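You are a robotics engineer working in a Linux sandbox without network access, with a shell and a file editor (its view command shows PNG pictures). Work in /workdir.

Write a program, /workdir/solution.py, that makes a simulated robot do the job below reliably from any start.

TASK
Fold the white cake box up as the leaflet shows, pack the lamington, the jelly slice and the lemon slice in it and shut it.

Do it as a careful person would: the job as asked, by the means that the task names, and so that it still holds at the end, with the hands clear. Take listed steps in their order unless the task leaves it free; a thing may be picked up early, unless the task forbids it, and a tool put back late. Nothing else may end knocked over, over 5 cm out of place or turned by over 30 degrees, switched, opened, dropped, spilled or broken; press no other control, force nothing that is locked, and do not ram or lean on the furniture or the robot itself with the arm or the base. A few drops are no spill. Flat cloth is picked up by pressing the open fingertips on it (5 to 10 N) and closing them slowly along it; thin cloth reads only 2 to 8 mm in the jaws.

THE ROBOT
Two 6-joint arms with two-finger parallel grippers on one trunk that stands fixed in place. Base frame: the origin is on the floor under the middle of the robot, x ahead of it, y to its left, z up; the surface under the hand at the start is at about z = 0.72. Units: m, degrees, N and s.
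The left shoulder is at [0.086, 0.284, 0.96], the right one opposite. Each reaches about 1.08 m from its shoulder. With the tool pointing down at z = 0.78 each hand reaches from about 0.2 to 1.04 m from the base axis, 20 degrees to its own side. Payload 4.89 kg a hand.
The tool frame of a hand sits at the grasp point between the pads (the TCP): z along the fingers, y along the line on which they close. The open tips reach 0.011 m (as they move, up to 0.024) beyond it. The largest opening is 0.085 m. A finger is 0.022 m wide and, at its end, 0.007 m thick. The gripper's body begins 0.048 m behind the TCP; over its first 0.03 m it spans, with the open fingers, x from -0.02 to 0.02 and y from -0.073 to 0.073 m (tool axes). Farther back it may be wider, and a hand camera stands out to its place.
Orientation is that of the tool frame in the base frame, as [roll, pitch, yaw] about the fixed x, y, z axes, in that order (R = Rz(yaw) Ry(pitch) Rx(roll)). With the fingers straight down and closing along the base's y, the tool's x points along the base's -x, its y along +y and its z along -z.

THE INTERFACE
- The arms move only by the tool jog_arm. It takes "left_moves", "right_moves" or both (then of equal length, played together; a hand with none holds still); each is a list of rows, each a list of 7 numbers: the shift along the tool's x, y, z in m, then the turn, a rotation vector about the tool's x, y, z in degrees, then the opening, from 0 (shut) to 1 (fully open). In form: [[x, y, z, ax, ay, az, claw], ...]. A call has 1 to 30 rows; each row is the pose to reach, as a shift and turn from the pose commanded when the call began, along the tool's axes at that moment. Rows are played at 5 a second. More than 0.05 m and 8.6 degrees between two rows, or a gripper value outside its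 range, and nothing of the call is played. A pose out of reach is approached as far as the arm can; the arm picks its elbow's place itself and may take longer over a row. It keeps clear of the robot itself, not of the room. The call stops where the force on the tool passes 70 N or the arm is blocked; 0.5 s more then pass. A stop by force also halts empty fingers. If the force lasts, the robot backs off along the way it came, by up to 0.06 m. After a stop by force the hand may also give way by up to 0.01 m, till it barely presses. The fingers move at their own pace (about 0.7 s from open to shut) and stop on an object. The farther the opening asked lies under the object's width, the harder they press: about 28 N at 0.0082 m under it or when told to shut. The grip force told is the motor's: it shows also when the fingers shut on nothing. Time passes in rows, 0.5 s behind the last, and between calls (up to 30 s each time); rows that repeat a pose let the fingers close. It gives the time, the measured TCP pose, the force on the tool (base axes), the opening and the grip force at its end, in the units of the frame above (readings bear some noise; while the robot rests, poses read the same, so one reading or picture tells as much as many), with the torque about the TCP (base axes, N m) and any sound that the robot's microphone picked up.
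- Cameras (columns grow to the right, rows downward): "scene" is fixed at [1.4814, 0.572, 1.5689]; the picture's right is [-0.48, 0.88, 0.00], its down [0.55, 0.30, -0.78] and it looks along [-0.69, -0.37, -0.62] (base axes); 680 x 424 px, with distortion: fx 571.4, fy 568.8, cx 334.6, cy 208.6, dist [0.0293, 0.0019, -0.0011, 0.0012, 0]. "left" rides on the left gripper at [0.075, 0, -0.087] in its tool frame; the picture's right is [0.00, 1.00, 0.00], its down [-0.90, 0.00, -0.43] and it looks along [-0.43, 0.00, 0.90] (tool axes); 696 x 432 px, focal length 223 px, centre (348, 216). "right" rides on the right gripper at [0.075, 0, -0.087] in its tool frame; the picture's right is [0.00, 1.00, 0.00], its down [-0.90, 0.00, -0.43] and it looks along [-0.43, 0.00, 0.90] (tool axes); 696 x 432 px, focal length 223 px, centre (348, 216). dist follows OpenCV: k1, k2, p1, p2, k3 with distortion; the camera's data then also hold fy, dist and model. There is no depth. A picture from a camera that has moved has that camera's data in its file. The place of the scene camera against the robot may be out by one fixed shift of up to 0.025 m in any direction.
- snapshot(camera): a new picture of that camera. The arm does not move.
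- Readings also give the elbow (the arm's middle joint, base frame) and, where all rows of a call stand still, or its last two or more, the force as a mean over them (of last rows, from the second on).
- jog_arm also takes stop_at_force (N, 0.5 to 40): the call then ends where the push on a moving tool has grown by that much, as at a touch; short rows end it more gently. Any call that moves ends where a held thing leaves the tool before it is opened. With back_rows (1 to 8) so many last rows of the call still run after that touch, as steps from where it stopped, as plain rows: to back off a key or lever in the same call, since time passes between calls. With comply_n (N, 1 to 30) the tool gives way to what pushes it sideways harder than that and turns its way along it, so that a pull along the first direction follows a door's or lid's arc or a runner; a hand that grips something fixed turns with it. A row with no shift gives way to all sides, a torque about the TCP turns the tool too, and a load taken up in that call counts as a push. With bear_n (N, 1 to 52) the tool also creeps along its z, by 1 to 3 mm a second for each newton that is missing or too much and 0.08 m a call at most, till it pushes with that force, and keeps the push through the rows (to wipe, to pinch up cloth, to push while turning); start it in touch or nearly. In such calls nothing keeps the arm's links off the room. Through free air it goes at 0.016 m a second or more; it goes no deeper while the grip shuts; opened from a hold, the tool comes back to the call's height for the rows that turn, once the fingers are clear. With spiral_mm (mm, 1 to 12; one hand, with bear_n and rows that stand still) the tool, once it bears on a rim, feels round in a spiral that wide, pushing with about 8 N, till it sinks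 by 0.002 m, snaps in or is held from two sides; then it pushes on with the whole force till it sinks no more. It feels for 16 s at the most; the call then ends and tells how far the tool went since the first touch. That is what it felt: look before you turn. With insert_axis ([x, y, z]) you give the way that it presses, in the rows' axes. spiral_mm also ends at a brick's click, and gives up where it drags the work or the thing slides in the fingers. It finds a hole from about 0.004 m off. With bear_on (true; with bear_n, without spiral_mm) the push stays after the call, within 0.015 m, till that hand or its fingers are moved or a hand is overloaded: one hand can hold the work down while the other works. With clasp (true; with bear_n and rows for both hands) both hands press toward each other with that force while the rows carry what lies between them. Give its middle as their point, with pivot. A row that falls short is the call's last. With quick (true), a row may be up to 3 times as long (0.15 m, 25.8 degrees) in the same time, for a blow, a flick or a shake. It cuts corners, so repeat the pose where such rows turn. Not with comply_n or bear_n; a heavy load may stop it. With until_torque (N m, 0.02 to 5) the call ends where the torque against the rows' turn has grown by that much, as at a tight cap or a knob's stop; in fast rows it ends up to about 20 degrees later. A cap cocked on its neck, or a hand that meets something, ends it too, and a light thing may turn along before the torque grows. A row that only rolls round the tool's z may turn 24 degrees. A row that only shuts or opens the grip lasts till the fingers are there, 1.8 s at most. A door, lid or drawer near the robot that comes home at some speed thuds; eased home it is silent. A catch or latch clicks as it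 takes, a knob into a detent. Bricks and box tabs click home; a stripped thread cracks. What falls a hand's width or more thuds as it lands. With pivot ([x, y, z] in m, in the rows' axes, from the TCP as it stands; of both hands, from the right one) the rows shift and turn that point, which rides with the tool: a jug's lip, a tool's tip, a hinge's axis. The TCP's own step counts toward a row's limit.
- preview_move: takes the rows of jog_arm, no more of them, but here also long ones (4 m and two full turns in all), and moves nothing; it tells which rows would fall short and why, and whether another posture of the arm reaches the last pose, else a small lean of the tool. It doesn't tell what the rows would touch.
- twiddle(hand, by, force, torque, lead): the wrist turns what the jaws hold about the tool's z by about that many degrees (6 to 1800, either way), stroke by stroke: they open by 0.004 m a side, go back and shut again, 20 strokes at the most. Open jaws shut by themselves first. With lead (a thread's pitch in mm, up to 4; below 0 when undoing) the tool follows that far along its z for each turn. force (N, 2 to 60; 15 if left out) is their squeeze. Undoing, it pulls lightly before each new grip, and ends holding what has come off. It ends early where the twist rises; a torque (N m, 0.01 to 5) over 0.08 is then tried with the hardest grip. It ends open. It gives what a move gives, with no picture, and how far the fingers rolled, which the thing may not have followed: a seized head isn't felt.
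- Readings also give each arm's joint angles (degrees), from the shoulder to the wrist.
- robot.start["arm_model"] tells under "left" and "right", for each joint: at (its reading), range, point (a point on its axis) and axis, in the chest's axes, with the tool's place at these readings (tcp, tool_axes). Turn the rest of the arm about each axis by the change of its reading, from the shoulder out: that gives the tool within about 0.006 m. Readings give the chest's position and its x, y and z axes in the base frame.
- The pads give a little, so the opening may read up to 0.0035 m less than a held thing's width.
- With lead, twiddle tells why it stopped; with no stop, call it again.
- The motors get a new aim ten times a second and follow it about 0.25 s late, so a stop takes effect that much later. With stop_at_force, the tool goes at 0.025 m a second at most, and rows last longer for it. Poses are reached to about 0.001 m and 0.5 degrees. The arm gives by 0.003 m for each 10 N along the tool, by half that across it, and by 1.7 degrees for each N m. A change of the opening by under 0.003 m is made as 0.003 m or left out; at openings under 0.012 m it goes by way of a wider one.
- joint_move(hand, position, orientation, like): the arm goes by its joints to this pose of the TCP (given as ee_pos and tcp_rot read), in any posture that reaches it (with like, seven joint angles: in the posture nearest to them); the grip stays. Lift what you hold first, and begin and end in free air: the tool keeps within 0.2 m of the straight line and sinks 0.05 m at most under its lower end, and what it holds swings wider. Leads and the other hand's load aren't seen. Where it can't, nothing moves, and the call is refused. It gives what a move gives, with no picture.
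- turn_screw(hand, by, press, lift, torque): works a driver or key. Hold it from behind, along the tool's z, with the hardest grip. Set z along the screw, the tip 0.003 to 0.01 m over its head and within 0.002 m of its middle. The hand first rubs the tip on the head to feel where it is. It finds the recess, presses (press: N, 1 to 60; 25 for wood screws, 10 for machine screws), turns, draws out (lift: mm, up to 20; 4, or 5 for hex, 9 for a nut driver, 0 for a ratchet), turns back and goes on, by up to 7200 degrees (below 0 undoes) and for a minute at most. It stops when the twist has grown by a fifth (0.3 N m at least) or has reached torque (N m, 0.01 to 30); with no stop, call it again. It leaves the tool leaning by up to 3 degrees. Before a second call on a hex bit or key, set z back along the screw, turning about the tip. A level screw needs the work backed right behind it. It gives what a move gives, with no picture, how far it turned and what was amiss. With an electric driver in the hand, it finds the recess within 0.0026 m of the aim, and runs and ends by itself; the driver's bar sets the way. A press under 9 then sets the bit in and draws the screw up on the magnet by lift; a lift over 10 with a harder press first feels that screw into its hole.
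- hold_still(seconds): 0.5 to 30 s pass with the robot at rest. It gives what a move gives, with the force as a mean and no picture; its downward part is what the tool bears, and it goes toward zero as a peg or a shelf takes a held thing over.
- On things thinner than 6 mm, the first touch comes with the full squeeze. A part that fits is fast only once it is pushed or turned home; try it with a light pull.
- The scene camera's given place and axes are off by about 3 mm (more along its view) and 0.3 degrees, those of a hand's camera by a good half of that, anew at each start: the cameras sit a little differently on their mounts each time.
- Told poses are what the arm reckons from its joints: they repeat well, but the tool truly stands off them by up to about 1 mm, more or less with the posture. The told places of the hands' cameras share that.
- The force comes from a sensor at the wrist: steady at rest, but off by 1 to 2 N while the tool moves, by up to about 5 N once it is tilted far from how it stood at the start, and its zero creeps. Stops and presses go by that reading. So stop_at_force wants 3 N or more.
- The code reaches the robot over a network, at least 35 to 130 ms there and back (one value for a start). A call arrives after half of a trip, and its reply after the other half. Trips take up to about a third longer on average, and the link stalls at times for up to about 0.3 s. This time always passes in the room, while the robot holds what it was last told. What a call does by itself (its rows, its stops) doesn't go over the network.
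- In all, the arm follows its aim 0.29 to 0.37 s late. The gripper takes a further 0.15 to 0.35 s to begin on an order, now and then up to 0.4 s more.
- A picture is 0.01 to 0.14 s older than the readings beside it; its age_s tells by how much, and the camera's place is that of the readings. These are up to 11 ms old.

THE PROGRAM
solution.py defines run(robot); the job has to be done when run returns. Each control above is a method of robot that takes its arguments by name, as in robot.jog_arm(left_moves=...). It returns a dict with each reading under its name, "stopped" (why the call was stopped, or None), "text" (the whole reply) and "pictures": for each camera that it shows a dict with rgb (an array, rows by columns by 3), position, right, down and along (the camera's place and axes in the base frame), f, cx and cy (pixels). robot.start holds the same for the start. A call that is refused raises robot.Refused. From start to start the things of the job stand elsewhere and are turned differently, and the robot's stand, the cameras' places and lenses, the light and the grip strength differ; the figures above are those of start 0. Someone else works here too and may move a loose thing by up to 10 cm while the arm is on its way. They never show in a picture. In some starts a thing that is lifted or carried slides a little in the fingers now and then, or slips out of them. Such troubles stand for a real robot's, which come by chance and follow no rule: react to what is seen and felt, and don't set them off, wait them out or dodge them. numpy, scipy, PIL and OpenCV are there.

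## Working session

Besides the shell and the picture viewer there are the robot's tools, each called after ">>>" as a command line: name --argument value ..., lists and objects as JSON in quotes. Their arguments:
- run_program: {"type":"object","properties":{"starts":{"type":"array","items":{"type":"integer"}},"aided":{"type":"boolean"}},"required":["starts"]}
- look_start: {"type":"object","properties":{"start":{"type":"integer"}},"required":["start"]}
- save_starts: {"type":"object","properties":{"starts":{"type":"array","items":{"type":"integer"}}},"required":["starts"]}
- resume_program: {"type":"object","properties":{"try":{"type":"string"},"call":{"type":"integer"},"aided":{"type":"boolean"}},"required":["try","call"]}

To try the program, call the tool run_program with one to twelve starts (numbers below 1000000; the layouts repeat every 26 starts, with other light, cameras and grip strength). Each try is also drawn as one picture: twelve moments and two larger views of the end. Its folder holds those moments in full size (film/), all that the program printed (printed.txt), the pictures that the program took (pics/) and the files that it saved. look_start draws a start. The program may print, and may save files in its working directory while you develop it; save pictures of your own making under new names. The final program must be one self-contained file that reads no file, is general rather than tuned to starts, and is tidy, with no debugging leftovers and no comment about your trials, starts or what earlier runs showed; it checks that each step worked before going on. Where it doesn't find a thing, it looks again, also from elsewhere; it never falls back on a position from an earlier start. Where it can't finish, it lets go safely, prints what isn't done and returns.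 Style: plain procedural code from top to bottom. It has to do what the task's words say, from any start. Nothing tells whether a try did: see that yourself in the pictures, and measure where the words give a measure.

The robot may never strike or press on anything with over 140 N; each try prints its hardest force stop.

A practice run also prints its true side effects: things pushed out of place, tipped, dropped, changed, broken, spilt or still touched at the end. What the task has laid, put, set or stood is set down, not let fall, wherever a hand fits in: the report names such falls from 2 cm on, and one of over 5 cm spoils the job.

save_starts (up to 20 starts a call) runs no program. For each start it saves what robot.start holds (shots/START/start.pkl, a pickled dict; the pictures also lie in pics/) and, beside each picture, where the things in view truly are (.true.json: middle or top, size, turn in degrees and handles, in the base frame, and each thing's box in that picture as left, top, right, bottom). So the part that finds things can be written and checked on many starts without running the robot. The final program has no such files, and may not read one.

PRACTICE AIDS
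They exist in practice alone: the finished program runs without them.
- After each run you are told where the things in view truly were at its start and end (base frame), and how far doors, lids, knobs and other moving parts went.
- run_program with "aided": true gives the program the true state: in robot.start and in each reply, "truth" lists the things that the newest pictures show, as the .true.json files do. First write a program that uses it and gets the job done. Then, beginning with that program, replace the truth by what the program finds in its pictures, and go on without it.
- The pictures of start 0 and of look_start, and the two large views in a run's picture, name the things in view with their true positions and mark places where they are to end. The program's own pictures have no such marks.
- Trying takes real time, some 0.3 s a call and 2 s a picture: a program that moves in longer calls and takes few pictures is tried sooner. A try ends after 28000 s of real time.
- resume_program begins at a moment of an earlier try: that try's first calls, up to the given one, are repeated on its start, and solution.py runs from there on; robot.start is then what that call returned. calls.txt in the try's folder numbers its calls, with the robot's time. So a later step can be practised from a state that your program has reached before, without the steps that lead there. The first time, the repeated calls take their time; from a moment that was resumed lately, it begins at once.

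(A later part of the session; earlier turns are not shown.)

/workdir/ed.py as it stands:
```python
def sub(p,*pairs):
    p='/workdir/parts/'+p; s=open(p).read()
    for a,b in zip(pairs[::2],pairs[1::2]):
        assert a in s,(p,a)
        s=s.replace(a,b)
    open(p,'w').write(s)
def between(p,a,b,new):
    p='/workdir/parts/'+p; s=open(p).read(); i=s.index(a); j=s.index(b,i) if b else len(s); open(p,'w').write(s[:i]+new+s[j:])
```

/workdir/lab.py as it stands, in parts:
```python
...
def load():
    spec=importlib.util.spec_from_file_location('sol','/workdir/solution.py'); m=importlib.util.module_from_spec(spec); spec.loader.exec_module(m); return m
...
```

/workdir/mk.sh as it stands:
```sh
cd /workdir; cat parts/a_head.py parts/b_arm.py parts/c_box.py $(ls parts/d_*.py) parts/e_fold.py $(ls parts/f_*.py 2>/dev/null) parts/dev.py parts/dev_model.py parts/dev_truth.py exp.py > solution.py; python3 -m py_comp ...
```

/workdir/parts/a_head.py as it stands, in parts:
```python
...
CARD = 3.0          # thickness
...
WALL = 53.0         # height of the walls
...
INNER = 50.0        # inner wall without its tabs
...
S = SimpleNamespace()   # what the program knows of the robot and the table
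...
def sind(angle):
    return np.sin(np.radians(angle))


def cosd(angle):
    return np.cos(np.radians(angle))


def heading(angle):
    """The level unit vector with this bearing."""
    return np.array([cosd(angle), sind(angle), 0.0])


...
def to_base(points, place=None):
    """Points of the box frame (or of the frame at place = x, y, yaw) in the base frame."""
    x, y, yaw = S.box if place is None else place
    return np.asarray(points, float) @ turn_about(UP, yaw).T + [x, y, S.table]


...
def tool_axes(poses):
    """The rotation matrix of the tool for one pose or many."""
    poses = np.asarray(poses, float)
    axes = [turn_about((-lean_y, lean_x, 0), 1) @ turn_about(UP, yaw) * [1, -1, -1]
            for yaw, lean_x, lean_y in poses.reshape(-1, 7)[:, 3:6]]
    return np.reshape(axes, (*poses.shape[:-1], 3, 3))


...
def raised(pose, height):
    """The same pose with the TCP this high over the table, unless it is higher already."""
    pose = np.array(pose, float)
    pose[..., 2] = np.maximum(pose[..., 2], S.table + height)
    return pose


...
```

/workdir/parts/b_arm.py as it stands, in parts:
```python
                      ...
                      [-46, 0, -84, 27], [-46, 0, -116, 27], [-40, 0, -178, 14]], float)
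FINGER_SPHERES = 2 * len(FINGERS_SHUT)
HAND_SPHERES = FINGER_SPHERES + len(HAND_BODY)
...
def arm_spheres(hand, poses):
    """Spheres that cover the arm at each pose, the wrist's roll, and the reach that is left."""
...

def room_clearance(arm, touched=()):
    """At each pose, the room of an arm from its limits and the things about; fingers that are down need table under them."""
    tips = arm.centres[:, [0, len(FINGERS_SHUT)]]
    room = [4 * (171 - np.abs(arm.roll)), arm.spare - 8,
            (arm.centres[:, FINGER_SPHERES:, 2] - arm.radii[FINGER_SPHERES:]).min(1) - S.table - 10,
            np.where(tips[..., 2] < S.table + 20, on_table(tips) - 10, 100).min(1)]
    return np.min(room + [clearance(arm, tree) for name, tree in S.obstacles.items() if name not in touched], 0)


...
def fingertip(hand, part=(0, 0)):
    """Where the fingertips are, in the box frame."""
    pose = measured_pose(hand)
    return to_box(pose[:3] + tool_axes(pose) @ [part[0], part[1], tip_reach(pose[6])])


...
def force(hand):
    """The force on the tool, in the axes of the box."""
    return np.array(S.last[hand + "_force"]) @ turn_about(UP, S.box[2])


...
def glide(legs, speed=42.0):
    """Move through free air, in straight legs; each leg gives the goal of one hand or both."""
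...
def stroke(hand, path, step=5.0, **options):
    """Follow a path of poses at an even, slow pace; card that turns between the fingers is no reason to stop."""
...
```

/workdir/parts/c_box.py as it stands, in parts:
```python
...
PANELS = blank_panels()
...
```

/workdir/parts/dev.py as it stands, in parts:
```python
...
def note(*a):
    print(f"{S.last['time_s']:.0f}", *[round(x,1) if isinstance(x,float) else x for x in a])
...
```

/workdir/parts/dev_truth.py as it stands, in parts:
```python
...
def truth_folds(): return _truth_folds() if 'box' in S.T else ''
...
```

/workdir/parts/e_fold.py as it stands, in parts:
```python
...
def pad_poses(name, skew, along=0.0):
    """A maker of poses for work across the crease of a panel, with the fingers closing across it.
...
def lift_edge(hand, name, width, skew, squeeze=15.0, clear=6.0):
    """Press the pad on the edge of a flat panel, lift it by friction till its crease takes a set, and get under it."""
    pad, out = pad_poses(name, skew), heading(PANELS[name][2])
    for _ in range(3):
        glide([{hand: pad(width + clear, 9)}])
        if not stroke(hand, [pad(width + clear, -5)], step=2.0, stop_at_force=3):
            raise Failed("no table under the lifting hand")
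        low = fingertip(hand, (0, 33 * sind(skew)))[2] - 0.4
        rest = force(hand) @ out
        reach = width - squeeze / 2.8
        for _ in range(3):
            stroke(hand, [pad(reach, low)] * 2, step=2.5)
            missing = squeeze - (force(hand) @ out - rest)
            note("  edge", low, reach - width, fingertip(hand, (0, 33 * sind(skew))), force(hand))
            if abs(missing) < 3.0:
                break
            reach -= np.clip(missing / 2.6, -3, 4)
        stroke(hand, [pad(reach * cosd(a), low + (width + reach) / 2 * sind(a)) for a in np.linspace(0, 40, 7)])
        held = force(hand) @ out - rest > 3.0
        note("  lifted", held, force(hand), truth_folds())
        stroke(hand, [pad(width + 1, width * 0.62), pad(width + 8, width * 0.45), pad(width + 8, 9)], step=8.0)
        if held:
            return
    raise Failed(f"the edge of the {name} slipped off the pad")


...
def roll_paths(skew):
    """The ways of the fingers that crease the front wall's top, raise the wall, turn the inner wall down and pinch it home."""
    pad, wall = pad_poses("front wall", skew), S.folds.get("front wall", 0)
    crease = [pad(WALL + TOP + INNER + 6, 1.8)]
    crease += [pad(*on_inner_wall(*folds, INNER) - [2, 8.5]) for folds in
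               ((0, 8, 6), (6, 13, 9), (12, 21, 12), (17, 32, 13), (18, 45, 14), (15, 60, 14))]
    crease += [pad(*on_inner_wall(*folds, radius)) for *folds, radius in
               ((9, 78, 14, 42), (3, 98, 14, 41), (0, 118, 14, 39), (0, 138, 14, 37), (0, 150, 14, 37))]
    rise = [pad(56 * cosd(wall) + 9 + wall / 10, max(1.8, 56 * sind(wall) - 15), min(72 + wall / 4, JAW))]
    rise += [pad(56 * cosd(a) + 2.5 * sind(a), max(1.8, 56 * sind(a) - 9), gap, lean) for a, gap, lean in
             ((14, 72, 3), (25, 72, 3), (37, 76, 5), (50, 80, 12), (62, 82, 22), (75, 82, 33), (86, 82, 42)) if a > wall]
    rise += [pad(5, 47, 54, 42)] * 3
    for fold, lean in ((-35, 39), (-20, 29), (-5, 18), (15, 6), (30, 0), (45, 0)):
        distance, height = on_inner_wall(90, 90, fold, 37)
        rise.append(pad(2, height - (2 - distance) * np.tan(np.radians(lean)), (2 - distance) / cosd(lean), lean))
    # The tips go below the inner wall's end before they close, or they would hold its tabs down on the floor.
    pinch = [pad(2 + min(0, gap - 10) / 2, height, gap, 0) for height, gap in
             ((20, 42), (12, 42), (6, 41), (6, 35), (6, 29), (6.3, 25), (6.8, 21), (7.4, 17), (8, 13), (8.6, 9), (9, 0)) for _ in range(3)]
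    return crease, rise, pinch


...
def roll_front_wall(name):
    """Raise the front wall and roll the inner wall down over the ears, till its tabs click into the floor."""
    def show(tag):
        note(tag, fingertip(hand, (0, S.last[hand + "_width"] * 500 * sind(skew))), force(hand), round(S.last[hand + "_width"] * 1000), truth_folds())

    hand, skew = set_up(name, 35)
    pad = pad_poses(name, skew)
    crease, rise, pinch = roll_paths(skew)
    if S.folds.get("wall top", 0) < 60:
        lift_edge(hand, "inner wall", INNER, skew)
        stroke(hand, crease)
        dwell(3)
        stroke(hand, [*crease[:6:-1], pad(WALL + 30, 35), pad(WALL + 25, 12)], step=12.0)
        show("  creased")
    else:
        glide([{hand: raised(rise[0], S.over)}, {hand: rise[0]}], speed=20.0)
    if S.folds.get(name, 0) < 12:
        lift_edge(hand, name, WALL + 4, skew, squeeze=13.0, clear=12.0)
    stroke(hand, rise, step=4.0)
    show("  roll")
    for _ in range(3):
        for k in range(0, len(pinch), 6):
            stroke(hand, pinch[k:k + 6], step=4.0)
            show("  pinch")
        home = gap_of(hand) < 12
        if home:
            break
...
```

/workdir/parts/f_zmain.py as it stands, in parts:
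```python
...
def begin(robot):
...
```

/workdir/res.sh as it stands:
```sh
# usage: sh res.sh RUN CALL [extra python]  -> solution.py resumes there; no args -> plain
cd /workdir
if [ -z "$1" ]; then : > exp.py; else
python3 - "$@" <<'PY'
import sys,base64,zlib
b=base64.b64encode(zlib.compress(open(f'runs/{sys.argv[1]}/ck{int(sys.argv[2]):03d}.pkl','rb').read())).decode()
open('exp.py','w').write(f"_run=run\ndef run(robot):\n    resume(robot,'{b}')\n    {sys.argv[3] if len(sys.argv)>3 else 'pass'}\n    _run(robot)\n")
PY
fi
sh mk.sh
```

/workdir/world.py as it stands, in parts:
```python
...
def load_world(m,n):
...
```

```bash
cd /workdir && for r in 039_start4 039_start22 039_start9; do echo == $r; grep "  edge\|  lifted\|choice.*\(side\|wing\|flap\)\|\(side\|wing\|flap\|wall\) choice\|pushed" runs/$r/printed.txt | sed 's/FW=[0-9]*? //; s/ [LR][BF]E=[-0-9?]*//g' | cut -c1-140 | head -42; done
```

```text
== 039_start4
62 left side choice 19 left (90, 20) hold [  9. -54.  30.] 315.0 [-16. -28.]
83   edge 0.3 -5.4 [ -0.1 133.2   1. ] [ 0.7  9.6 -0.3]
84   edge 0.3 -7.5 [ -0.2 132.7   2.2] [ 2.3 13.8  0.1]
87   lifted True [0.6 8.5 1.8] box(0.5,-0.1,-0.1) LS=40
103   pushed [-2.9  4.8  8.2] box(0.5,0.3,-0.1) LS=144
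115 right side choice 9 right (90, 20) hold [ 0. 54. 30.] 90.0 [21.  6.]
137   edge 0.2 -5.4 [   0.1 -131.9    0.3] [ 0.4 -9.9  2.2]
138   edge 0.2 -7.2 [  -0.2 -130.9    0.1] [  1.5 -12.3   1.4]
142   lifted True [  0.2 -10.6   1.5] box(-1.1,2.5,-0.0) LS=84 RS=37
157   pushed [ 0.9 -5.2  8.4] box(-1.3,3.4,-0.2) LS=84 RS=144
411 front wall choice 18 right 90 hold [-56.   6.  30.] 135.0 [-11.  19.]
433   edge 0.3 -5.4 [194.6  -0.4   0.1] [ 9.9 -0.9 -0.3]
434   edge 0.3 -7.1 [194.2  -0.6   1.9] [13.3 -1.9  0.2]
437   lifted True [10.2 -3.6  3.8] box(-1.5,-0.7,-0.0) IW=21 LS=78 RS=79 WT=16
462   edge 0.2 -4.6 [139.6   0.3   0.4] [ 1.7 -0.5  1.1]
464   edge 0.2 -8.6 [138.7   0.1   0.9] [9.  0.4 0.3]
465   edge 0.2 -10.0 [138.2  -0.    1.4] [12.2 -1.   0. ]
468   lifted True [5.  0.1 0.8] box(-1.1,-0.8,0.1) FW=41 IW=9 LS=78 RS=79 WT=88
508 left wing choice 19 left (90, 20) hold [-225.  -53.   30.] 270.0 [ -8. -31.]
530   edge 0.5 -5.4 [-225.1  119.9    0.6] [-1.  13.8  0.3]
532   lifted True [ 0.4 10.7  2.8] box(1.6,0.2,0.3) IW=97 LS=89 LW=38 RS=89 WT=83?
547   pushed [-2.4  1.9  4.3] box(1.9,0.1,0.1) IW=97 LS=89 LW=160 RS=89 WT=83?
556 right wing choice 12 right (90, 20) hold [-186.   40.   30.] 180.0 [21. -6.]
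576   edge 0.7 -5.4 [-224.8 -120.6    0.4] [ -1.7 -13.5   1.1]
578   lifted True [ -0.6 -11.6   2.3] box(0.4,-0.3,-0.3) IW=97 LS=89 LW=94 RS=89 RW=37 WT=83
592   pushed [-1.4 -1.5  3.8] box(0.5,-0.6,-0.3) IW=97 LS=89 LW=94 RS=89 RW=160 WT=83
609 flap choice 11 left (90, 12) hold [-150.    0.   27.] 225.0 [0. 0.]
636   edge 0.4 -5.4 [-343.5    1.     0.4] [-10.6  -0.3   1.6]
637   edge 0.4 -7.1 [-342.8    0.7    0.3] [-12.3   1.6   3. ]
639   lifted True [-11.7   2.2   4.5] box(3.4,1.0,0.2) flap=36 IW=97 LS=89 LW=94 RS=89 RW=94 WT=83
650   pushed [-2.2 -0.9  1.9] box(3.6,1.0,0.2) flap=115 IW=97 LS=89 LW=94 RS=89 RW=94 WT=83
669 back wall choice 9 right -90 hold [30. 13. 30.] 90.0 [ 8. 31.]
696 back wall choice 9 right -90 hold [30. 13. 30.] 90.0 [ 8. 31.]
724 back wall choice 9 right -90 hold [30. 13. 30.] 90.0 [ 8. 31.]
753 back wall choice 9 right -90 hold [30. 13. 30.] 90.0 [ 8. 31.]
== 039_start22
60 left side choice 16 left (90, 20) hold [-43. -45.  30.] 360.0 [-31.   6.]
81   edge 1.3 -5.4 [  0.5 132.7   0.9] [-2.1 10.4  1.6]
82   edge 1.3 -7.2 [  0.6 132.2   0.9] [ 0.3 14.8  0.2]
85   lifted True [-0.9  9.7  2.7] box(1.4,-0.7,-0.1) LS=39
100   pushed [-1.5  7.6  9.4] box(1.7,-0.6,-0.3) LS=147
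115 right side choice 3 right (90, 12) hold [13. 45. 30.] 180.0 [31. -7.]
135   edge 0.6 -5.4 [   0.4 -131.9    0.6] [ 0.4 -7.1  0.6]
137   edge 0.6 -8.4 [   0.5 -131.4    0.7] [ -0.9 -15.4   0.8]
140   lifted True [ -1.8 -12.8   4.7] box(-0.3,1.4,0.1) LS=84 RS=38
156   pushed [-2.7 -5.   9.6] box(0.1,1.4,0.0) LS=84 RS=146
363 front wall choice 16 right 90 hold [-56.   6.  30.] 135.0 [-12.  18.]
382   edge 1.2 -5.4 [195.7   0.2   2.7] [12.3  0.2  0.5]
386   lifted True [ 9.1 -1.1  3.1] box(-0.6,-0.1,0.1) IW=21 LS=81 RS=80 WT=17
410   edge 1.3 -4.6 [140.8   0.1   1.4] [5.6 2.1 0.7]
411   edge 1.3 -7.5 [139.8   0.2   1.8] [10.3  1.5  0.4]
414   lifted True [ 5.  -1.   1.1] box(-0.1,-0.4,0.3) FW=42 IW=9 LS=81 RS=80 WT=88
453 left wing choice 19 left (90, 20) hold [-225.  -53.   30.] 270.0 [ -7. -31.]
474   edge 0.9 -5.4 [-225.8  119.9    1.1] [-0.5 13.5  1.4]
476   lifted True [-0.2  9.8  2.4] box(1.6,-0.5,-0.1) IW=90 LS=90 LW=37 RS=89 WT=89?
490   pushed [-0.2  2.4  4.4] box(1.6,-0.5,-0.1) IW=90 LS=90 LW=160 RS=89 WT=89?
500 right wing choice 12 right (90, 20) hold [-186.   40.   30.] 180.0 [22. -5.]
520   edge 1.1 -5.4 [-226.2 -119.4    0.8] [ -3.3 -12.9   0.8]
522   lifted True [-1.8 -9.8  1.6] box(1.3,0.4,-0.2) FW=90 IW=90? LS=90 LW=94 RS=89 RW=36 WT=89
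536   pushed [ 1.7 -1.9  3.3] box(1.4,0.2,-0.2) FW=90 IW=90? LS=90 LW=94 RS=89 RW=160 WT=89
548 flap choice 21 left (90, 20) hold [-150.    0.   27.] 270.0 [0. 0.]
569   edge 1.1 -5.4 [-344.5    0.     0.8] [-10.4   0.6   3.1]
570   edge 1.1 -6.9 [-343.9   -0.2    0.8] [-12.8   0.1   4.1]
572   lifted True [-11.3   1.2   5.7] box(2.4,0.4,0.1) flap=36 IW=90 LS=90 LW=94 RS=89 RW=94 WT=89
583   pushed [-0.6 -0.9  3. ] box(2.4,0.4,0.1) flap=117 IW=90 LS=90 LW=94 RS=89 RW=94 WT=89
593 back wall choice 9 right 90 hold [30. 13. 30.] 90.0 [ 7. 31.]
== 039_start9
62 left side choice 19 left (90, 20) hold [ -9. -54.  30.] 225.0 [ 11. -30.]
83   edge 0.2 -5.4 [  0.3 132.2   0.2] [1.4 9.1 2. ]
84   edge 0.2 -7.7 [  0.4 130.4   0.3] [ 0.7 10.9  2.7]
85   edge 0.2 -9.4 [  0.2 129.4   0.3] [ 1.4 13.6  1.4]
88   lifted True [ 0.7 10.1  1.7] box(-0.7,-4.5,0.3) LS=36
104   pushed [0.4 3.9 8.6] box(-0.7,-5.6,0.3) LS=141
115 right side choice 4 right (90, 12) hold [13. 45. 30.] 180.0 [13. 29.]
142   edge 0.3 -5.4 [   0.4 -132.6    1.5] [ 2.3 -8.8 -0.5]
143   edge 0.3 -7.8 [   0.3 -132.1    2.3] [  2.5 -14.6  -0.8]
146   lifted True [ 1.1 -9.4  1.3] box(-0.2,0.7,0.1) LS=82 RS=39
161   pushed [-2.1 -5.6  7.9] box(-0.1,0.1,0.4) LS=82 RS=144
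384 front wall choice 18 left 90 hold [-56.   6.  30.] 135.0 [ -9. -20.]
403   edge 0.0 -5.4 [195.2   0.3   0.1] [13.  -0.1  2.2]
406   lifted True [12.2 -0.   5.3] box(-1.6,-0.2,-360.1) IW=21 LS=78 RS=80 WT=16
430   edge 0.5 -4.6 [138.5   0.2   0.5] [3.4 0.3 1.9]
431   edge 0.5 -8.5 [137.8   0.1   0.2] [11.1 -0.6  1.2]
435   lifted True [ 5.2 -0.7  0.8] box(-2.4,-0.7,-359.7) FW=40 IW=10 LS=78 RS=80 WT=87
478 front wall choice 17 left 90 hold [-56.  -6.  30.] 225.0 [20. -9.]
494 front wall choice 19 left 90 hold [-56.   6.  30.] 135.0 [ -9. -20.]
551 front wall choice 19 left 90 hold [-56.  -6.  30.] 225.0 [20. -9.]
568 front wall choice 19 left 90 hold [-56.  -6.  30.] 225.0 [20. -9.]
579 front wall choice 19 left 90 hold [-56.  -6.  30.] 225.0 [20. -9.]
596 front wall choice 18 left 90 hold [-56.  -6.  30.] 225.0 [20. -9.]
611 front wall choice 19 left 90 hold [-56.  -6.  30.] 225.0 [20. -9.]
621 front wall choice 20 left 90 hold [-56.  -6.  30.] 225.0 [20. -9.]
635 front wall choice 20 left 90 hold [-56.  -6.  30.] 225.0 [20. -9.]
645 front wall choice 18 left 90 hold [-56.   6.  30.] 135.0 [ -9. -20.]
668   edge 1.9 -4.6 [139.    0.3   1.8] [ 1.2 -0.9  0.5]
669   edge 1.9 -8.6 [137.9   0.3   2.4] [9.3 1.5 2.6]
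670   edge 1.9 -10.3 [137.1   0.1   2.4] [12.8 -0.3  3.7]
674   lifted True [ 5.4  0.2 -3.6] box(0.6,-0.5,-360.1) FW=46 IW=48 LS=63 RS=64 WT=130
```

```bash
cd /workdir && cat > tmp/e2.py <<'E'
import sys; sys.path.insert(0,'/workdir')
from ed import *
sub('e_fold.py',
'''    """Press the pad on the edge of a flat panel, lift it by friction till its crease takes a set, and get under it."""
    pad, out = pad_poses(name, skew), heading(PANELS[name][2])
''','''    """Press the pad on the edge of a flat panel, lift it by friction till its crease takes a set, and get under it.

    The box gives way to the push a little, so its place is taken anew from where the pad feels the edge.
    """
    pad, out = pad_poses(name, skew), heading(PANELS[name][2])
''',
'''        stroke(hand, [pad(reach * cosd(a), low''','''        slid = (fingertip(hand, (0, 33 * sind(skew))) - [*PANELS[name][1], 0]) @ out - width + 1.0
        stroke(hand, [pad(reach * cosd(a), low''',
'''        note("  lifted", held, force(hand), truth_folds())
''','''        S.box = np.array([*to_base(np.clip(slid, -6, 1) * out)[:2], S.box[2]])
        note("  lifted", held, slid, force(hand), truth_folds())
''',
'''    rise += [pad(56 * cosd(a) + 2.5 * sind(a), max(1.8, 56 * sind(a) - 9), gap, lean) for a, gap, lean in
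             ((14, 72, 3), (25, 72, 3), (37, 76, 5), (50, 80, 12), (62, 82, 22), (75, 82, 33), (86, 82, 42)) if a > wall]
''','''    rise += [pad(*row) for fold, *row in ((14, 52.3, 2, 72, 3), (25, 49, 12, 72, 3), (37, 43.5, 22, 76, 5), (46, 35, 31.5, 80, 12),
                                          (58, 26.5, 39.5, 82, 22), (72, 16.5, 45, 82, 33), (86, 6.4, 47, 82, 42)) if fold > wall]
''',
'''    crease, rise, pinch = roll_paths(skew)
    if S.folds.get("wall top", 0) < 60:
        lift_edge(hand, "inner wall", INNER, skew)
        stroke(hand, crease)
''','''    if S.folds.get("wall top", 0) < 60:
        lift_edge(hand, "inner wall", INNER, skew)
        crease = roll_paths(skew)[0]
        stroke(hand, crease)
''',
'''        glide([{hand: raised(rise[0], S.over)}, {hand: rise[0]}], speed=20.0)
    if S.folds.get(name, 0) < 12:
        lift_edge(hand, name, WALL + 4, skew, squeeze=13.0, clear=12.0)
''','''        behind = roll_paths(skew)[1][0]
        glide([{hand: raised(behind, S.over)}, {hand: behind}], speed=20.0)
    if S.folds.get(name, 0) < 12:
        lift_edge(hand, name, WALL + CARD / 2, skew, squeeze=13.0, clear=13.0)
    _, rise, pinch = roll_paths(skew)
''')
E
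python3 tmp/e2.py && cat > exp.py <<'E'
def run(robot):
    begin(robot)
    out=[]
    hand='right'
    glide([{'left':[520,450,1050,180,0,0,0]}])
    for y in (-400,-300,-200,-100,0,100,200):
      for z in (765,860):
        for lean in (0,-25,-42):
          for yaw in (0,90,180,270):
            if z==860 and yaw in (0,180): continue
            xs=np.arange(440,140,-10.0)
            poses=np.array([[x,y,z,yaw,lean,0,0.3] for x in xs])
            axes=tool_axes(S.pose[hand])
            shifts=(poses[:,:3]-S.pose[hand][:3])@axes/1000
            turns=Rotation.from_matrix(axes.T@tool_axes(poses)).as_rotvec(degrees=True)
            try: r=S.robot.preview_move(right_moves=np.column_stack([shifts,turns,poses[:,6]]).tolist())['text']
            except Exception as e: r='EXC '+str(e)
            out.append((y,z,lean,yaw,r))
    pickle.dump(out,open('body.pkl','wb'))
E
sh mk.sh
```

```text
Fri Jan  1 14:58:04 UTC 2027
```

>>> run_program --starts '[4]' --aided true

```text
start 4: the program ran to its end; ended at 12 s after 127 calls; force stops 0; side effects: none; picture: runs/040_start4/film.png
truly, at the start (base frame, m): white cake box middle [0.721, 0.145, 0.721], turned 16.0 degrees; lamington middle [0.987, 0.142, 0.743], turned 28.0 degrees; white cake box inside top [0.721, 0.146, 0.723], turned 16.0 degrees; jelly slice middle [0.957, 0.211, 0.742], turned 21.0 degrees; lemon slice middle [0.927, 0.279, 0.742], turned 26.0 degrees; cake box leaflet middle [0.659, -0.255, 0.853], turned -180.0 degrees; white cake box left lid wing middle [0.566, 0.334, 0.721], turned to 0.0 degrees (shut 90.0, open 0.0); white cake box lid flap middle [0.632, 0.457, 0.721], turned to -0.0 degrees (shut 90.0, open 0.0); white cake box lid middle [0.66, 0.357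, 0.721], turned to 0.0 degrees (shut 90.0, open 0.0); white cake box left back ear middle [0.586, 0.223, 0.721], turned to 0.0 degrees (shut 90.0, open 0.0); white cake box left front ear middle [0.648, 0.007, 0.721], turned to -0.0 degrees (shut 90.0, open 0.0); white cake box back wall middle [0.69, 0.254, 0.721], turned to -0.0 degrees (shut 90.0, open 0.0); white cake box inner wall middle [0.769, -0.021, 0.721], turned to -0.0 degrees (shut 90.0, open 0.0); white cake box wall top middle [0.761, 0.007, 0.721], turned to -0.0 degrees (shut 90.0, open 0.0); white cake box right lid wing middle [0.753, 0.388, 0.721], turned to 0.0 degrees (shut 90.0, open 0.0); white cake box front wall middle [0.752, 0.036, 0.721], turned to -0.0 degrees (shut 90.0, open 0.0)
truly, at the end (base frame, m): white cake box middle [0.721, 0.145, 0.721], turned 16.0 degrees; lamington middle [0.987, 0.142, 0.743], turned 28.0 degrees; white cake box inside top [0.721, 0.146, 0.723], turned 16.0 degrees; jelly slice middle [0.957, 0.211, 0.742], turned 21.0 degrees; lemon slice middle [0.927, 0.279, 0.742], turned 26.0 degrees; cake box leaflet middle [0.659, -0.255, 0.853], turned -180.0 degrees; white cake box left front ear middle [0.648, 0.007, 0.721], turned to -0.0 degrees (shut 90.0, open 0.0); white cake box lid flap middle [0.632, 0.457, 0.721], turned to -0.0 degrees (shut 90.0, open 0.0); white cake box left lid wing middle [0.566, 0.334, 0.721], turned to 0.0 degrees (shut 90.0, open 0.0); white cake box inner wall middle [0.769, -0.021, 0.721], turned to -0.0 degrees (shut 90.0, open 0.0); white cake box lid middle [0.66, 0.357, 0.721], turned to 0.0 degrees (shut 90.0, open 0.0); white cake box wall top middle [0.761, 0.007, 0.721], turned to -0.0 degrees (shut 90.0, open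 0.0); white cake box front wall middle [0.752, 0.036, 0.721], turned to -0.0 degrees (shut 90.0, open 0.0); white cake box left side middle [0.617, 0.115, 0.721], turned to -0.0 degrees (shut 90.0, open 0.0); white cake box left back ear middle [0.586, 0.223, 0.721], turned to 0.0 degrees (shut 90.0, open 0.0); white cake box right lid wing middle [0.753, 0.388, 0.721], turned to 0.0 degrees (shut 90.0, open 0.0)
truly, parts that move: white cake box left lid wing turns from 90 (shut) to 0 (open) degrees: 0 at the start, 0 to 0 on the way, 0 at the end; white cake box lid flap turns from 90 (shut) to 0 (open) degrees: -0 at the start, -0 to -0 on the way, -0 at the end; white cake box lid turns from 90 (shut) to 0 (open) degrees: 0 at the start, 0 to 0 on the way, 0 at the end; white cake box left back ear turns from 90 (shut) to 0 (open) degrees: 0 at the start, 0 to 0 on the way, 0 at the end; white cake box left front ear turns from 90 (shut) to 0 (open) degrees: -0 at the start, -0 to -0 on the way, -0 at the end; white cake box back wall turns from 90 (shut) to 0 (open) degrees: -0 at the start, -0 to -0 on the way, -0 at the end; white cake box inner wall turns from 90 (shut) to 0 (open) degrees: -0 at the start, -0 to -0 on the way, -0 at the end; white cake box wall top turns from 90 (shut) to 0 (open) degrees: -0 at the start, -0 to -0 on the way, -0 at the end
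```

```bash
cd /workdir && python3 - <<'E'
import pickle,re
o=pickle.load(open('runs/040_start4/body.pkl','rb'))
print(o[40][:4],o[40][4][:900])
for y,z,lean,yaw,t in o:
    m=re.findall(r"row (\d+)[^;)]*?: ([^;]*);",t)
    print(y,z,lean,yaw,(450-10*int(m[0][0]),m[0][1][-22:]) if m else t[:50].replace('\n',' '),end=' | ' if yaw!=270 else '\n')
E
```

```text
(-200, 765, -25, 0) right hand would fall short: row 1, 2, 3, 4, 5, 6, 7, 8, 9, 10, 11, 12, 13, 14, 15, 16, 17, 18, 19, 20, 21, 22, 23, 24, 25, 26, 27, 28, 29, 30 (row 1: joint 6 at its end (1 is at the shoulder); short by 0.031 m and 18.0 degrees; no clear posture reaches the last pose from here)
-400 765 0 0 (330, " meet the robot's body") | -400 765 0 90 (330, " meet the robot's body") | -400 765 0 180 (330, " meet the robot's body") | -400 765 0 270 (330, " meet the robot's body")
-400 765 -25 0 (430, " meet the robot's body") | -400 765 -25 90 (430, " meet the robot's body") | -400 765 -25 180 (430, " meet the robot's body") | -400 765 -25 270 (430, " meet the robot's body")
-400 765 -42 0 (440, " meet the robot's body") | -400 765 -42 90 (440, " meet the robot's body") | -400 765 -42 180 (440, " meet the robot's body") | -400 765 -42 270 (440, " meet the robot's body")
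-400 860 0 90 (260, " meet the robot's body") | -400 860 0 270 (260, " meet the robot's body")
-400 860 -25 90 (410, " meet the robot's body") | -400 860 -25 270 (410, " meet the robot's body")
-400 860 -42 90 (440, " meet the robot's body") | -400 860 -42 270 (440, " meet the robot's body")
-300 765 0 0 (440, '(1 is at the shoulder)') | -300 765 0 90 (300, " meet the robot's body") | -300 765 0 180 (300, " meet the robot's body") | -300 765 0 270 (300, " meet the robot's body")
-300 765 -25 0 (430, '(1 is at the shoulder)') | -300 765 -25 90 (400, " meet the robot's body") | -300 765 -25 180 (400, " meet the robot's body") | -300 765 -25 270 (400, " meet the robot's body")
-300 765 -42 0 (440, " meet the robot's body") | -300 765 -42 90 (440, " meet the robot's body") | -300 765 -42 180 (440, " meet the robot's body") | -300 765 -42 270 (440, " meet the robot's body")
-300 860 0 90 (230, " meet the robot's body") | -300 860 0 270 (230, " meet the robot's body")
-300 860 -25 90 (380, " meet the robot's body") | -300 860 -25 270 (380, " meet the robot's body")
-300 860 -42 90 (440, " meet the robot's body") | -300 860 -42 270 (440, " meet the robot's body")
-200 765 0 0 (440, '(1 is at the shoulder)') | -200 765 0 90 (230, " meet the robot's body") | -200 765 0 180 (220, " meet the robot's body") | -200 765 0 270 (230, " meet the robot's body")
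-200 765 -25 0 (440, '(1 is at the shoulder)') | -200 765 -25 90 (320, " meet the robot's body") | -200 765 -25 180 (320, " meet the robot's body") | -200 765 -25 270 (320, " meet the robot's body")
-200 765 -42 0 (440, '(1 is at the shoulder)') | -200 765 -42 90 (360, " meet the robot's body") | -200 765 -42 180 (360, " meet the robot's body") | -200 765 -42 270 (360, " meet the robot's body")
-200 860 0 90 every row is in reach | -200 860 0 270 every row is in reach
-200 860 -25 90 (280, " meet the robot's body") | -200 860 -25 270 (280, " meet the robot's body")
-200 860 -42 90 (360, " meet the robot's body") | -200 860 -42 270 (360, " meet the robot's body")
-100 765 0 0 (440, '(1 is at the shoulder)') | -100 765 0 90 (230, " meet the robot's body") | -100 765 0 180 (170, " meet the robot's body") | -100 765 0 270 (230, " meet the robot's body")
-100 765 -25 0 (440, '(1 is at the shoulder)') | -100 765 -25 90 (250, " meet the robot's body") | -100 765 -25 180 (190, " meet the robot's body") | -100 765 -25 270 (250, " meet the robot's body")
-100 765 -42 0 (440, '(1 is at the shoulder)') | -100 765 -42 90 (270, " meet the robot's body") | -100 765 -42 180 (300, " meet the robot's body") | -100 765 -42 270 (270, " meet the robot's body")
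-100 860 0 90 every row is in reach | -100 860 0 270 every row is in reach
-100 860 -25 90 every row is in reach | -100 860 -25 270 every row is in reach
-100 860 -42 90 every row is in reach | -100 860 -42 270 every row is in reach
0 765 0 0 (440, '(1 is at the shoulder)') | 0 765 0 90 (230, " meet the robot's body") | 0 765 0 180 (170, " meet the robot's body") | 0 765 0 270 (230, " meet the robot's body")
0 765 -25 0 (440, '(1 is at the shoulder)') | 0 765 -25 90 (250, " meet the robot's body") | 0 765 -25 180 (190, " meet the robot's body") | 0 765 -25 270 (250, " meet the robot's body")
0 765 -42 0 (440, '(1 is at the shoulder)') | 0 765 -42 90 (270, " meet the robot's body") | 0 765 -42 180 (300, " meet the robot's body") | 0 765 -42 270 (270, " meet the robot's body")
0 860 0 90 every row is in reach | 0 860 0 270 every row is in reach
0 860 -25 90 every row is in reach | 0 860 -25 270 every row is in reach
0 860 -42 90 (160, " meet the robot's body") | 0 860 -42 270 (160, " meet the robot's body")
100 765 0 0 (440, '(1 is at the shoulder)') | 100 765 0 90 (230, " meet the robot's body") | 100 765 0 180 (170, " meet the robot's body") | 100 765 0 270 (230, " meet the robot's body")
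100 765 -25 0 (440, '(1 is at the shoulder)') | 100 765 -25 90 (250, " meet the robot's body") | 100 765 -25 180 (190, " meet the robot's body") | 100 765 -25 270 (250, " meet the robot's body")
100 765 -42 0 (440, '(1 is at the shoulder)') | 100 765 -42 90 (270, " meet the robot's body") | 100 765 -42 180 (300, " meet the robot's body") | 100 765 -42 270 (270, " meet the robot's body")
100 860 0 90 every row is in reach | 100 860 0 270 every row is in reach
100 860 -25 90 every row is in reach | 100 860 -25 270 every row is in reach
100 860 -42 90 (150, " meet the robot's body") | 100 860 -42 270 (150, " meet the robot's body")
200 765 0 0 (440, '(1 is at the shoulder)') | 200 765 0 90 (230, " meet the robot's body") | 200 765 0 180 (180, 'uld meet the other arm') | 200 765 0 270 (230, " meet the robot's body")
200 765 -25 0 (440, '(1 is at the shoulder)') | 200 765 -25 90 (300, 'uld meet the other arm') | 200 765 -25 180 (300, 'uld meet the other arm') | 200 765 -25 270 (300, 'uld meet the other arm')
200 765 -42 0 (440, '(1 is at the shoulder)') | 200 765 -42 90 (360, 'uld meet the other arm') | 200 765 -42 180 (360, 'uld meet the other arm') | 200 765 -42 270 (360, 'uld meet the other arm')
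200 860 0 90 (200, 'uld meet the other arm') | 200 860 0 270 (190, 'uld meet the other arm')
200 860 -25 90 (260, 'uld meet the other arm') | 200 860 -25 270 (260, 'uld meet the other arm')
200 860 -42 90 (350, 'uld meet the other arm') | 200 860 -42 270 (350, 'uld meet the other arm')
```

View /workdir/start0/pics/000_scene.png

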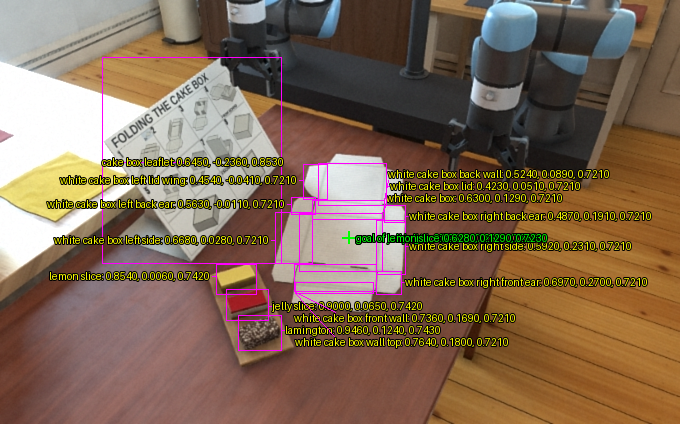

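```bash
cd /workdir && sh res.sh >/dev/null; python3 - <<'E'
import pickle,re,lab,world,numpy as np
m=lab.load(); S=m.S; world.load_world(m,4)
o=pickle.load(open('runs/040_start4/body.pkl','rb'))
print(S.arm['right'])
for y,z,lean,yaw,t in o:
    k=re.findall(r"row (\d+)[^;)]*?: ([^;]*);",t)
    if not k or 'body' not in k[0][1] or k[0][0]=='1' or yaw in (0,270): continue
    x=450-10*int(k[0][0])+10
    p=np.array([x,y,z,yaw,lean,0,0.3]); a=m.arm_spheres('right',p); c=a.centres[0]; r=a.radii
    H=m.HAND_SPHERES
    up=c[-7:]; d=np.linalg.norm(c[:H+9,None]-up,axis=2)-r[:H+9,None]-62
    col=np.linalg.norm(c[:H+9,:2]-S.arm['right'].base[:2],axis=1)-r[:H+9]
    print(y,z,lean,yaw,'x',x,'spare',a.spare.round(),'upper',d.min().round(),np.unravel_index(d.argmin(),d.shape)[0],'col',col.min().round(),col.argmin(),'fingers x',(c[:10,0]-r[:10]).min().round())
E
```

```text
namespace(base=array([  60.1, -420. ,  959.9]), offsets=array([  0., 138., 138.,   7.,   7., 134., 134.]), neck=np.float64(99.93006399600227), tool=np.float64(242.0700714470547), upper=np.float64(424.9674234594334), fore=np.float64(392.0456934856634))
-400 765 0 90 x 340 spare [-26.] upper 16.0 26 col 102.0 31 fingers x 274.0
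-400 765 0 180 x 340 spare [-26.] upper 16.0 26 col 102.0 31 fingers x 318.0
-400 765 -25 90 x 440 spare [-27.] upper 24.0 26 col 107.0 31 fingers x 349.0
-400 765 -25 180 x 440 spare [-27.] upper 24.0 26 col 107.0 31 fingers x 389.0
-400 860 0 90 x 270 spare [-25.] upper 22.0 26 col 19.0 31 fingers x 204.0
-400 860 -25 90 x 420 spare [-28.] upper 15.0 26 col 84.0 31 fingers x 329.0
-300 765 0 90 x 310 spare [-30.] upper 13.0 26 col 98.0 31 fingers x 244.0
-300 765 0 180 x 310 spare [-30.] upper 13.0 26 col 98.0 31 fingers x 288.0
-300 765 -25 90 x 410 spare [-29.] upper 24.0 26 col 105.0 31 fingers x 319.0
-300 765 -25 180 x 410 spare [-29.] upper 24.0 26 col 105.0 31 fingers x 359.0
-300 860 0 90 x 240 spare [-22.] upper 24.0 26 col 26.0 31 fingers x 174.0
-300 860 -25 90 x 390 spare [-30.] upper 14.0 26 col 85.0 31 fingers x 299.0
-200 765 0 90 x 240 spare [-22.] upper 19.0 26 col 106.0 31 fingers x 174.0
-200 765 0 180 x 230 spare [-29.] upper 13.0 26 col 99.0 31 fingers x 208.0
-200 765 -25 90 x 330 spare [-29.] upper 23.0 26 col 106.0 31 fingers x 239.0
-200 765 -25 180 x 330 spare [-29.] upper 23.0 26 col 106.0 31 fingers x 279.0
-200 765 -42 90 x 370 spare [-10.] upper 35.0 17 col 107.0 31 fingers x 269.0
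-200 765 -42 180 x 370 spare [-10.] upper 35.0 17 col 107.0 31 fingers x 302.0
-200 860 -25 90 x 290 spare [-32.] upper 11.0 26 col 79.0 31 fingers x 199.0
-200 860 -42 90 x 370 spare [-28.] upper 25.0 26 col 107.0 31 fingers x 269.0
-100 765 0 90 x 240 spare [66.] upper 99.0 26 col 197.0 31 fingers x 174.0
-100 765 0 180 x 180 spare [40.] upper 75.0 26 col 170.0 31 fingers x 158.0
-100 765 -25 90 x 260 spare [31.] upper 72.0 26 col 166.0 31 fingers x 169.0
-100 765 -25 180 x 200 spare [16.] upper 57.0 26 col 151.0 31 fingers x 149.0
-100 765 -42 90 x 280 spare [36.] upper 83.0 26 col 163.0 31 fingers x 179.0
-100 765 -42 180 x 310 spare [46.] upper 93.0 26 col 172.0 31 fingers x 242.0
0 765 0 90 x 240 spare [160.] upper 171.0 26 col 292.0 31 fingers x 174.0
0 765 0 180 x 180 spare [139.] upper 155.0 26 col 271.0 31 fingers x 158.0
0 765 -25 90 x 260 spare [133.] upper 154.0 26 col 268.0 31 fingers x 169.0
0 765 -25 180 x 200 spare [122.] upper 145.0 26 col 257.0 31 fingers x 149.0
0 765 -42 90 x 280 spare [134.] upper 160.0 26 col 265.0 31 fingers x 179.0
0 765 -42 180 x 310 spare [141.] upper 167.0 26 col 272.0 31 fingers x 242.0
0 860 -42 90 x 170 spare [129.] upper 149.0 26 col 258.0 31 fingers x 69.0
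100 765 0 90 x 240 spare [256.] upper 231.0 26 col 389.0 31 fingers x 174.0
100 765 0 180 x 180 spare [239.] upper 221.0 26 col 372.0 31 fingers x 158.0
100 765 -25 90 x 260 spare [234.] upper 221.0 26 col 369.0 31 fingers x 169.0
100 765 -25 180 x 200 spare [225.] upper 215.0 26 col 360.0 31 fingers x 149.0
100 765 -42 90 x 280 spare [233.] upper 224.0 26 col 366.0 31 fingers x 179.0
100 765 -42 180 x 310 spare [239.] upper 229.0 26 col 372.0 31 fingers x 242.0
100 860 -42 90 x 160 spare [233.] upper 217.0 26 col 362.0 31 fingers x 59.0
200 765 0 90 x 240 spare [283.] upper 265.0 26 col 484.0 26 fingers x 174.0
```

```bash
cd /workdir && python3 - <<'E'
from ed import *
sub('b_arm.py' if 'def room_clearance' in open('parts/b_arm.py').read() else 'a_head.py',
"""            np.where(tips[..., 2] < S.table + 20""","""            ((arm.centres[..., ::2] - STAND).max(2) - arm.radii)[:, :HAND_SPHERES].min(1),
            np.where(tips[..., 2] < S.table + 20""",
"""FINGER_SPHERES = 2""","""STAND = (184.0, 830.0)      # a hand keeps ahead of this x or over this z, to be clear of the beam that carries the arms
FINGER_SPHERES = 2""")
E
sh res.sh; (OMP_NUM_THREADS=1 timeout 560 python3 fake.py > tmp/fakeall.txt 2>&1; grep -v " slot " tmp/fakeall.txt | cut -c1-130)
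```

```text
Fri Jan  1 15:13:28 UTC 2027
== 0 calls 210 pics 58 sim 624 cpu 12
== 1 calls 212 pics 60 sim 607 cpu 28
   140 better place right front ear [637.  49. -32.] 10 of 10 135 (array([610.,  40.,  13.]), 'left')
== 2 calls 230 pics 62 sim 680 cpu 32
   66 better place right side [620.  78.  13.] 11 of 12 152 (array([610., 120.,  13.]), 'left')
   610 better place lid [610. 120.  13.] 1 of 1 2 (array([550.,   0.,  13.]), 'left')
== 3 calls 225 pics 60 sim 652 cpu 30
   136 better place right front ear [667.   8. -43.] 9 of 10 156 (array([ 550.,    0., -133.]), 'left')
== 4 calls 219 pics 60 sim 628 cpu 21
   259 better place front wall [721. 145. -74.] 7 of 7 113 (array([610.,   0., -14.]), 'left')
== 5 calls 202 pics 58 sim 586 cpu 10
== 6 calls 220 pics 62 sim 626 cpu 30
   61 better place right side [ 679. -128.    3.] 9 of 12 158 (array([550.,   0., -27.]), 'left')
   434 better place back wall [550.   0. -27.] 3 of 3 11 (array([550.,   0., -72.]), 'left')
== 7 calls 234 pics 62 sim 709 cpu 27
   258 travel dip 5.4 5
   303 travel dip 7.6 5
   319 better place front wall [747. 223. -27.] 4 of 7 151 (array([580.,  40.,  18.]), 'left')
   319 travel dip 7.6 3
   509 better place back wall [580.  40.  18.] 3 of 3 16 (array([610.,  40., -12.]), 'left')
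== 8 calls 216 pics 60 sim 641 cpu 20
   264 better place front wall [685.  86. -85.] 7 of 7 108 (array([ 490.,   80., -115.]), 'left')
== 9 calls 214 pics 60 sim 616 cpu 16
   140 better place right front ear [ 807. -166.   65.] 10 of 10 56 (array([ 610., -160.,  110.]), 'left')
== 10 calls 219 pics 60 sim 627 cpu 31
   96 better place left front ear [744. -10. -73.] 11 of 11 131 (array([ 580.,    0., -133.]), 'left')
== 11 calls 220 pics 60 sim 634 cpu 12
   140 better place right front ear [ 766. -252.  104.] 10 of 10 11 (array([550.,   0., 104.]), 'left')
== 12 calls 246 pics 62 sim 733 cpu 34
   33 travel dip 5.3 3
   70 travel dip 5.3 3
   80 better place right side [630. 122.   8.] 11 of 12 153 (array([610., 160.,   8.]), 'left')
   284 travel dip 6.4 8
   665 better place lid [610. 160.   8.] 1 of 1 2 (array([550.,  40.,   8.]), 'left')
== 13 calls 216 pics 60 sim 621 cpu 18
   104 better place left front ear [ 807. -226.   44.] 11 of 11 66 (array([670., -40., 104.]), 'left')
== 14 calls 224 pics 62 sim 664 cpu 32
   66 better place right side [680.  43. -13.] 11 of 12 153 (array([610.,  80.,  17.]), 'left')
   600 better place lid [610.  80.  17.] 1 of 1 2 (array([550.,   0.,  17.]), 'left')
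== 15 calls 224 pics 62 sim 643 cpu 25
   63 better place right side [ 834. -195.   65.] 6 of 12 157 (array([ 670., -200.,   50.]), 'left')
   325 better place left wing [ 670. -200.   50.] 6 of 6 7 (array([610., -40., 110.]), 'left')
== 16 calls 216 pics 60 sim 643 cpu 12
   448 better place back wall [671.  44. -30.] 3 of 3 9 (array([550.,   0., -75.]), 'left')
== 18 calls 228 pics 64 sim 654 cpu 32
   62 better place right side [ 866. -181.   66.] 7 of 12 155 (array([ 700., -120.,  -54.]), 'right')
   374 better place right wing [ 700. -120.  -54.] 2 of 5 152 (array([ 790., -200.,  -54.]), 'left')
   455 better place back wall [ 790. -200.  -54.] 3 of 3 4 (array([610., -80., -84.]), 'left')
== 19 calls 217 pics 60 sim 623 cpu 17
   104 better place left front ear [ 765. -241.   45.] 11 of 11 56 (array([640., -80., 105.]), 'left')
== 20 calls 212 pics 58 sim 628 cpu 11
== 21 calls 218 pics 60 sim 625 cpu 10
   555 better place lid [ 700. -149.   74.] 1 of 1 2 (array([550.,   0.,  74.]), 'left')
== 22 calls 203 pics 58 sim 590 cpu 9
== 23 calls 222 pics 60 sim 659 cpu 13
   446 better place back wall [650. 108.  32.] 3 of 3 35 (array([520.,   0., -88.]), 'left')
== 24 calls 226 pics 62 sim 667 cpu 31
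   77 better place right side [755.  82. -20.] 9 of 12 155 (array([550.,  80.,  40.]), 'left')
   466 better place back wall [550.  80.  40.] 3 of 3 26 (array([550.,   0., -80.]), 'left')
== 25 calls 213 pics 60 sim 603 cpu 16
   375 better place flap [503.  59.  33.] 4 of 4 67 (array([610.,   0.,  18.]), 'left')
```

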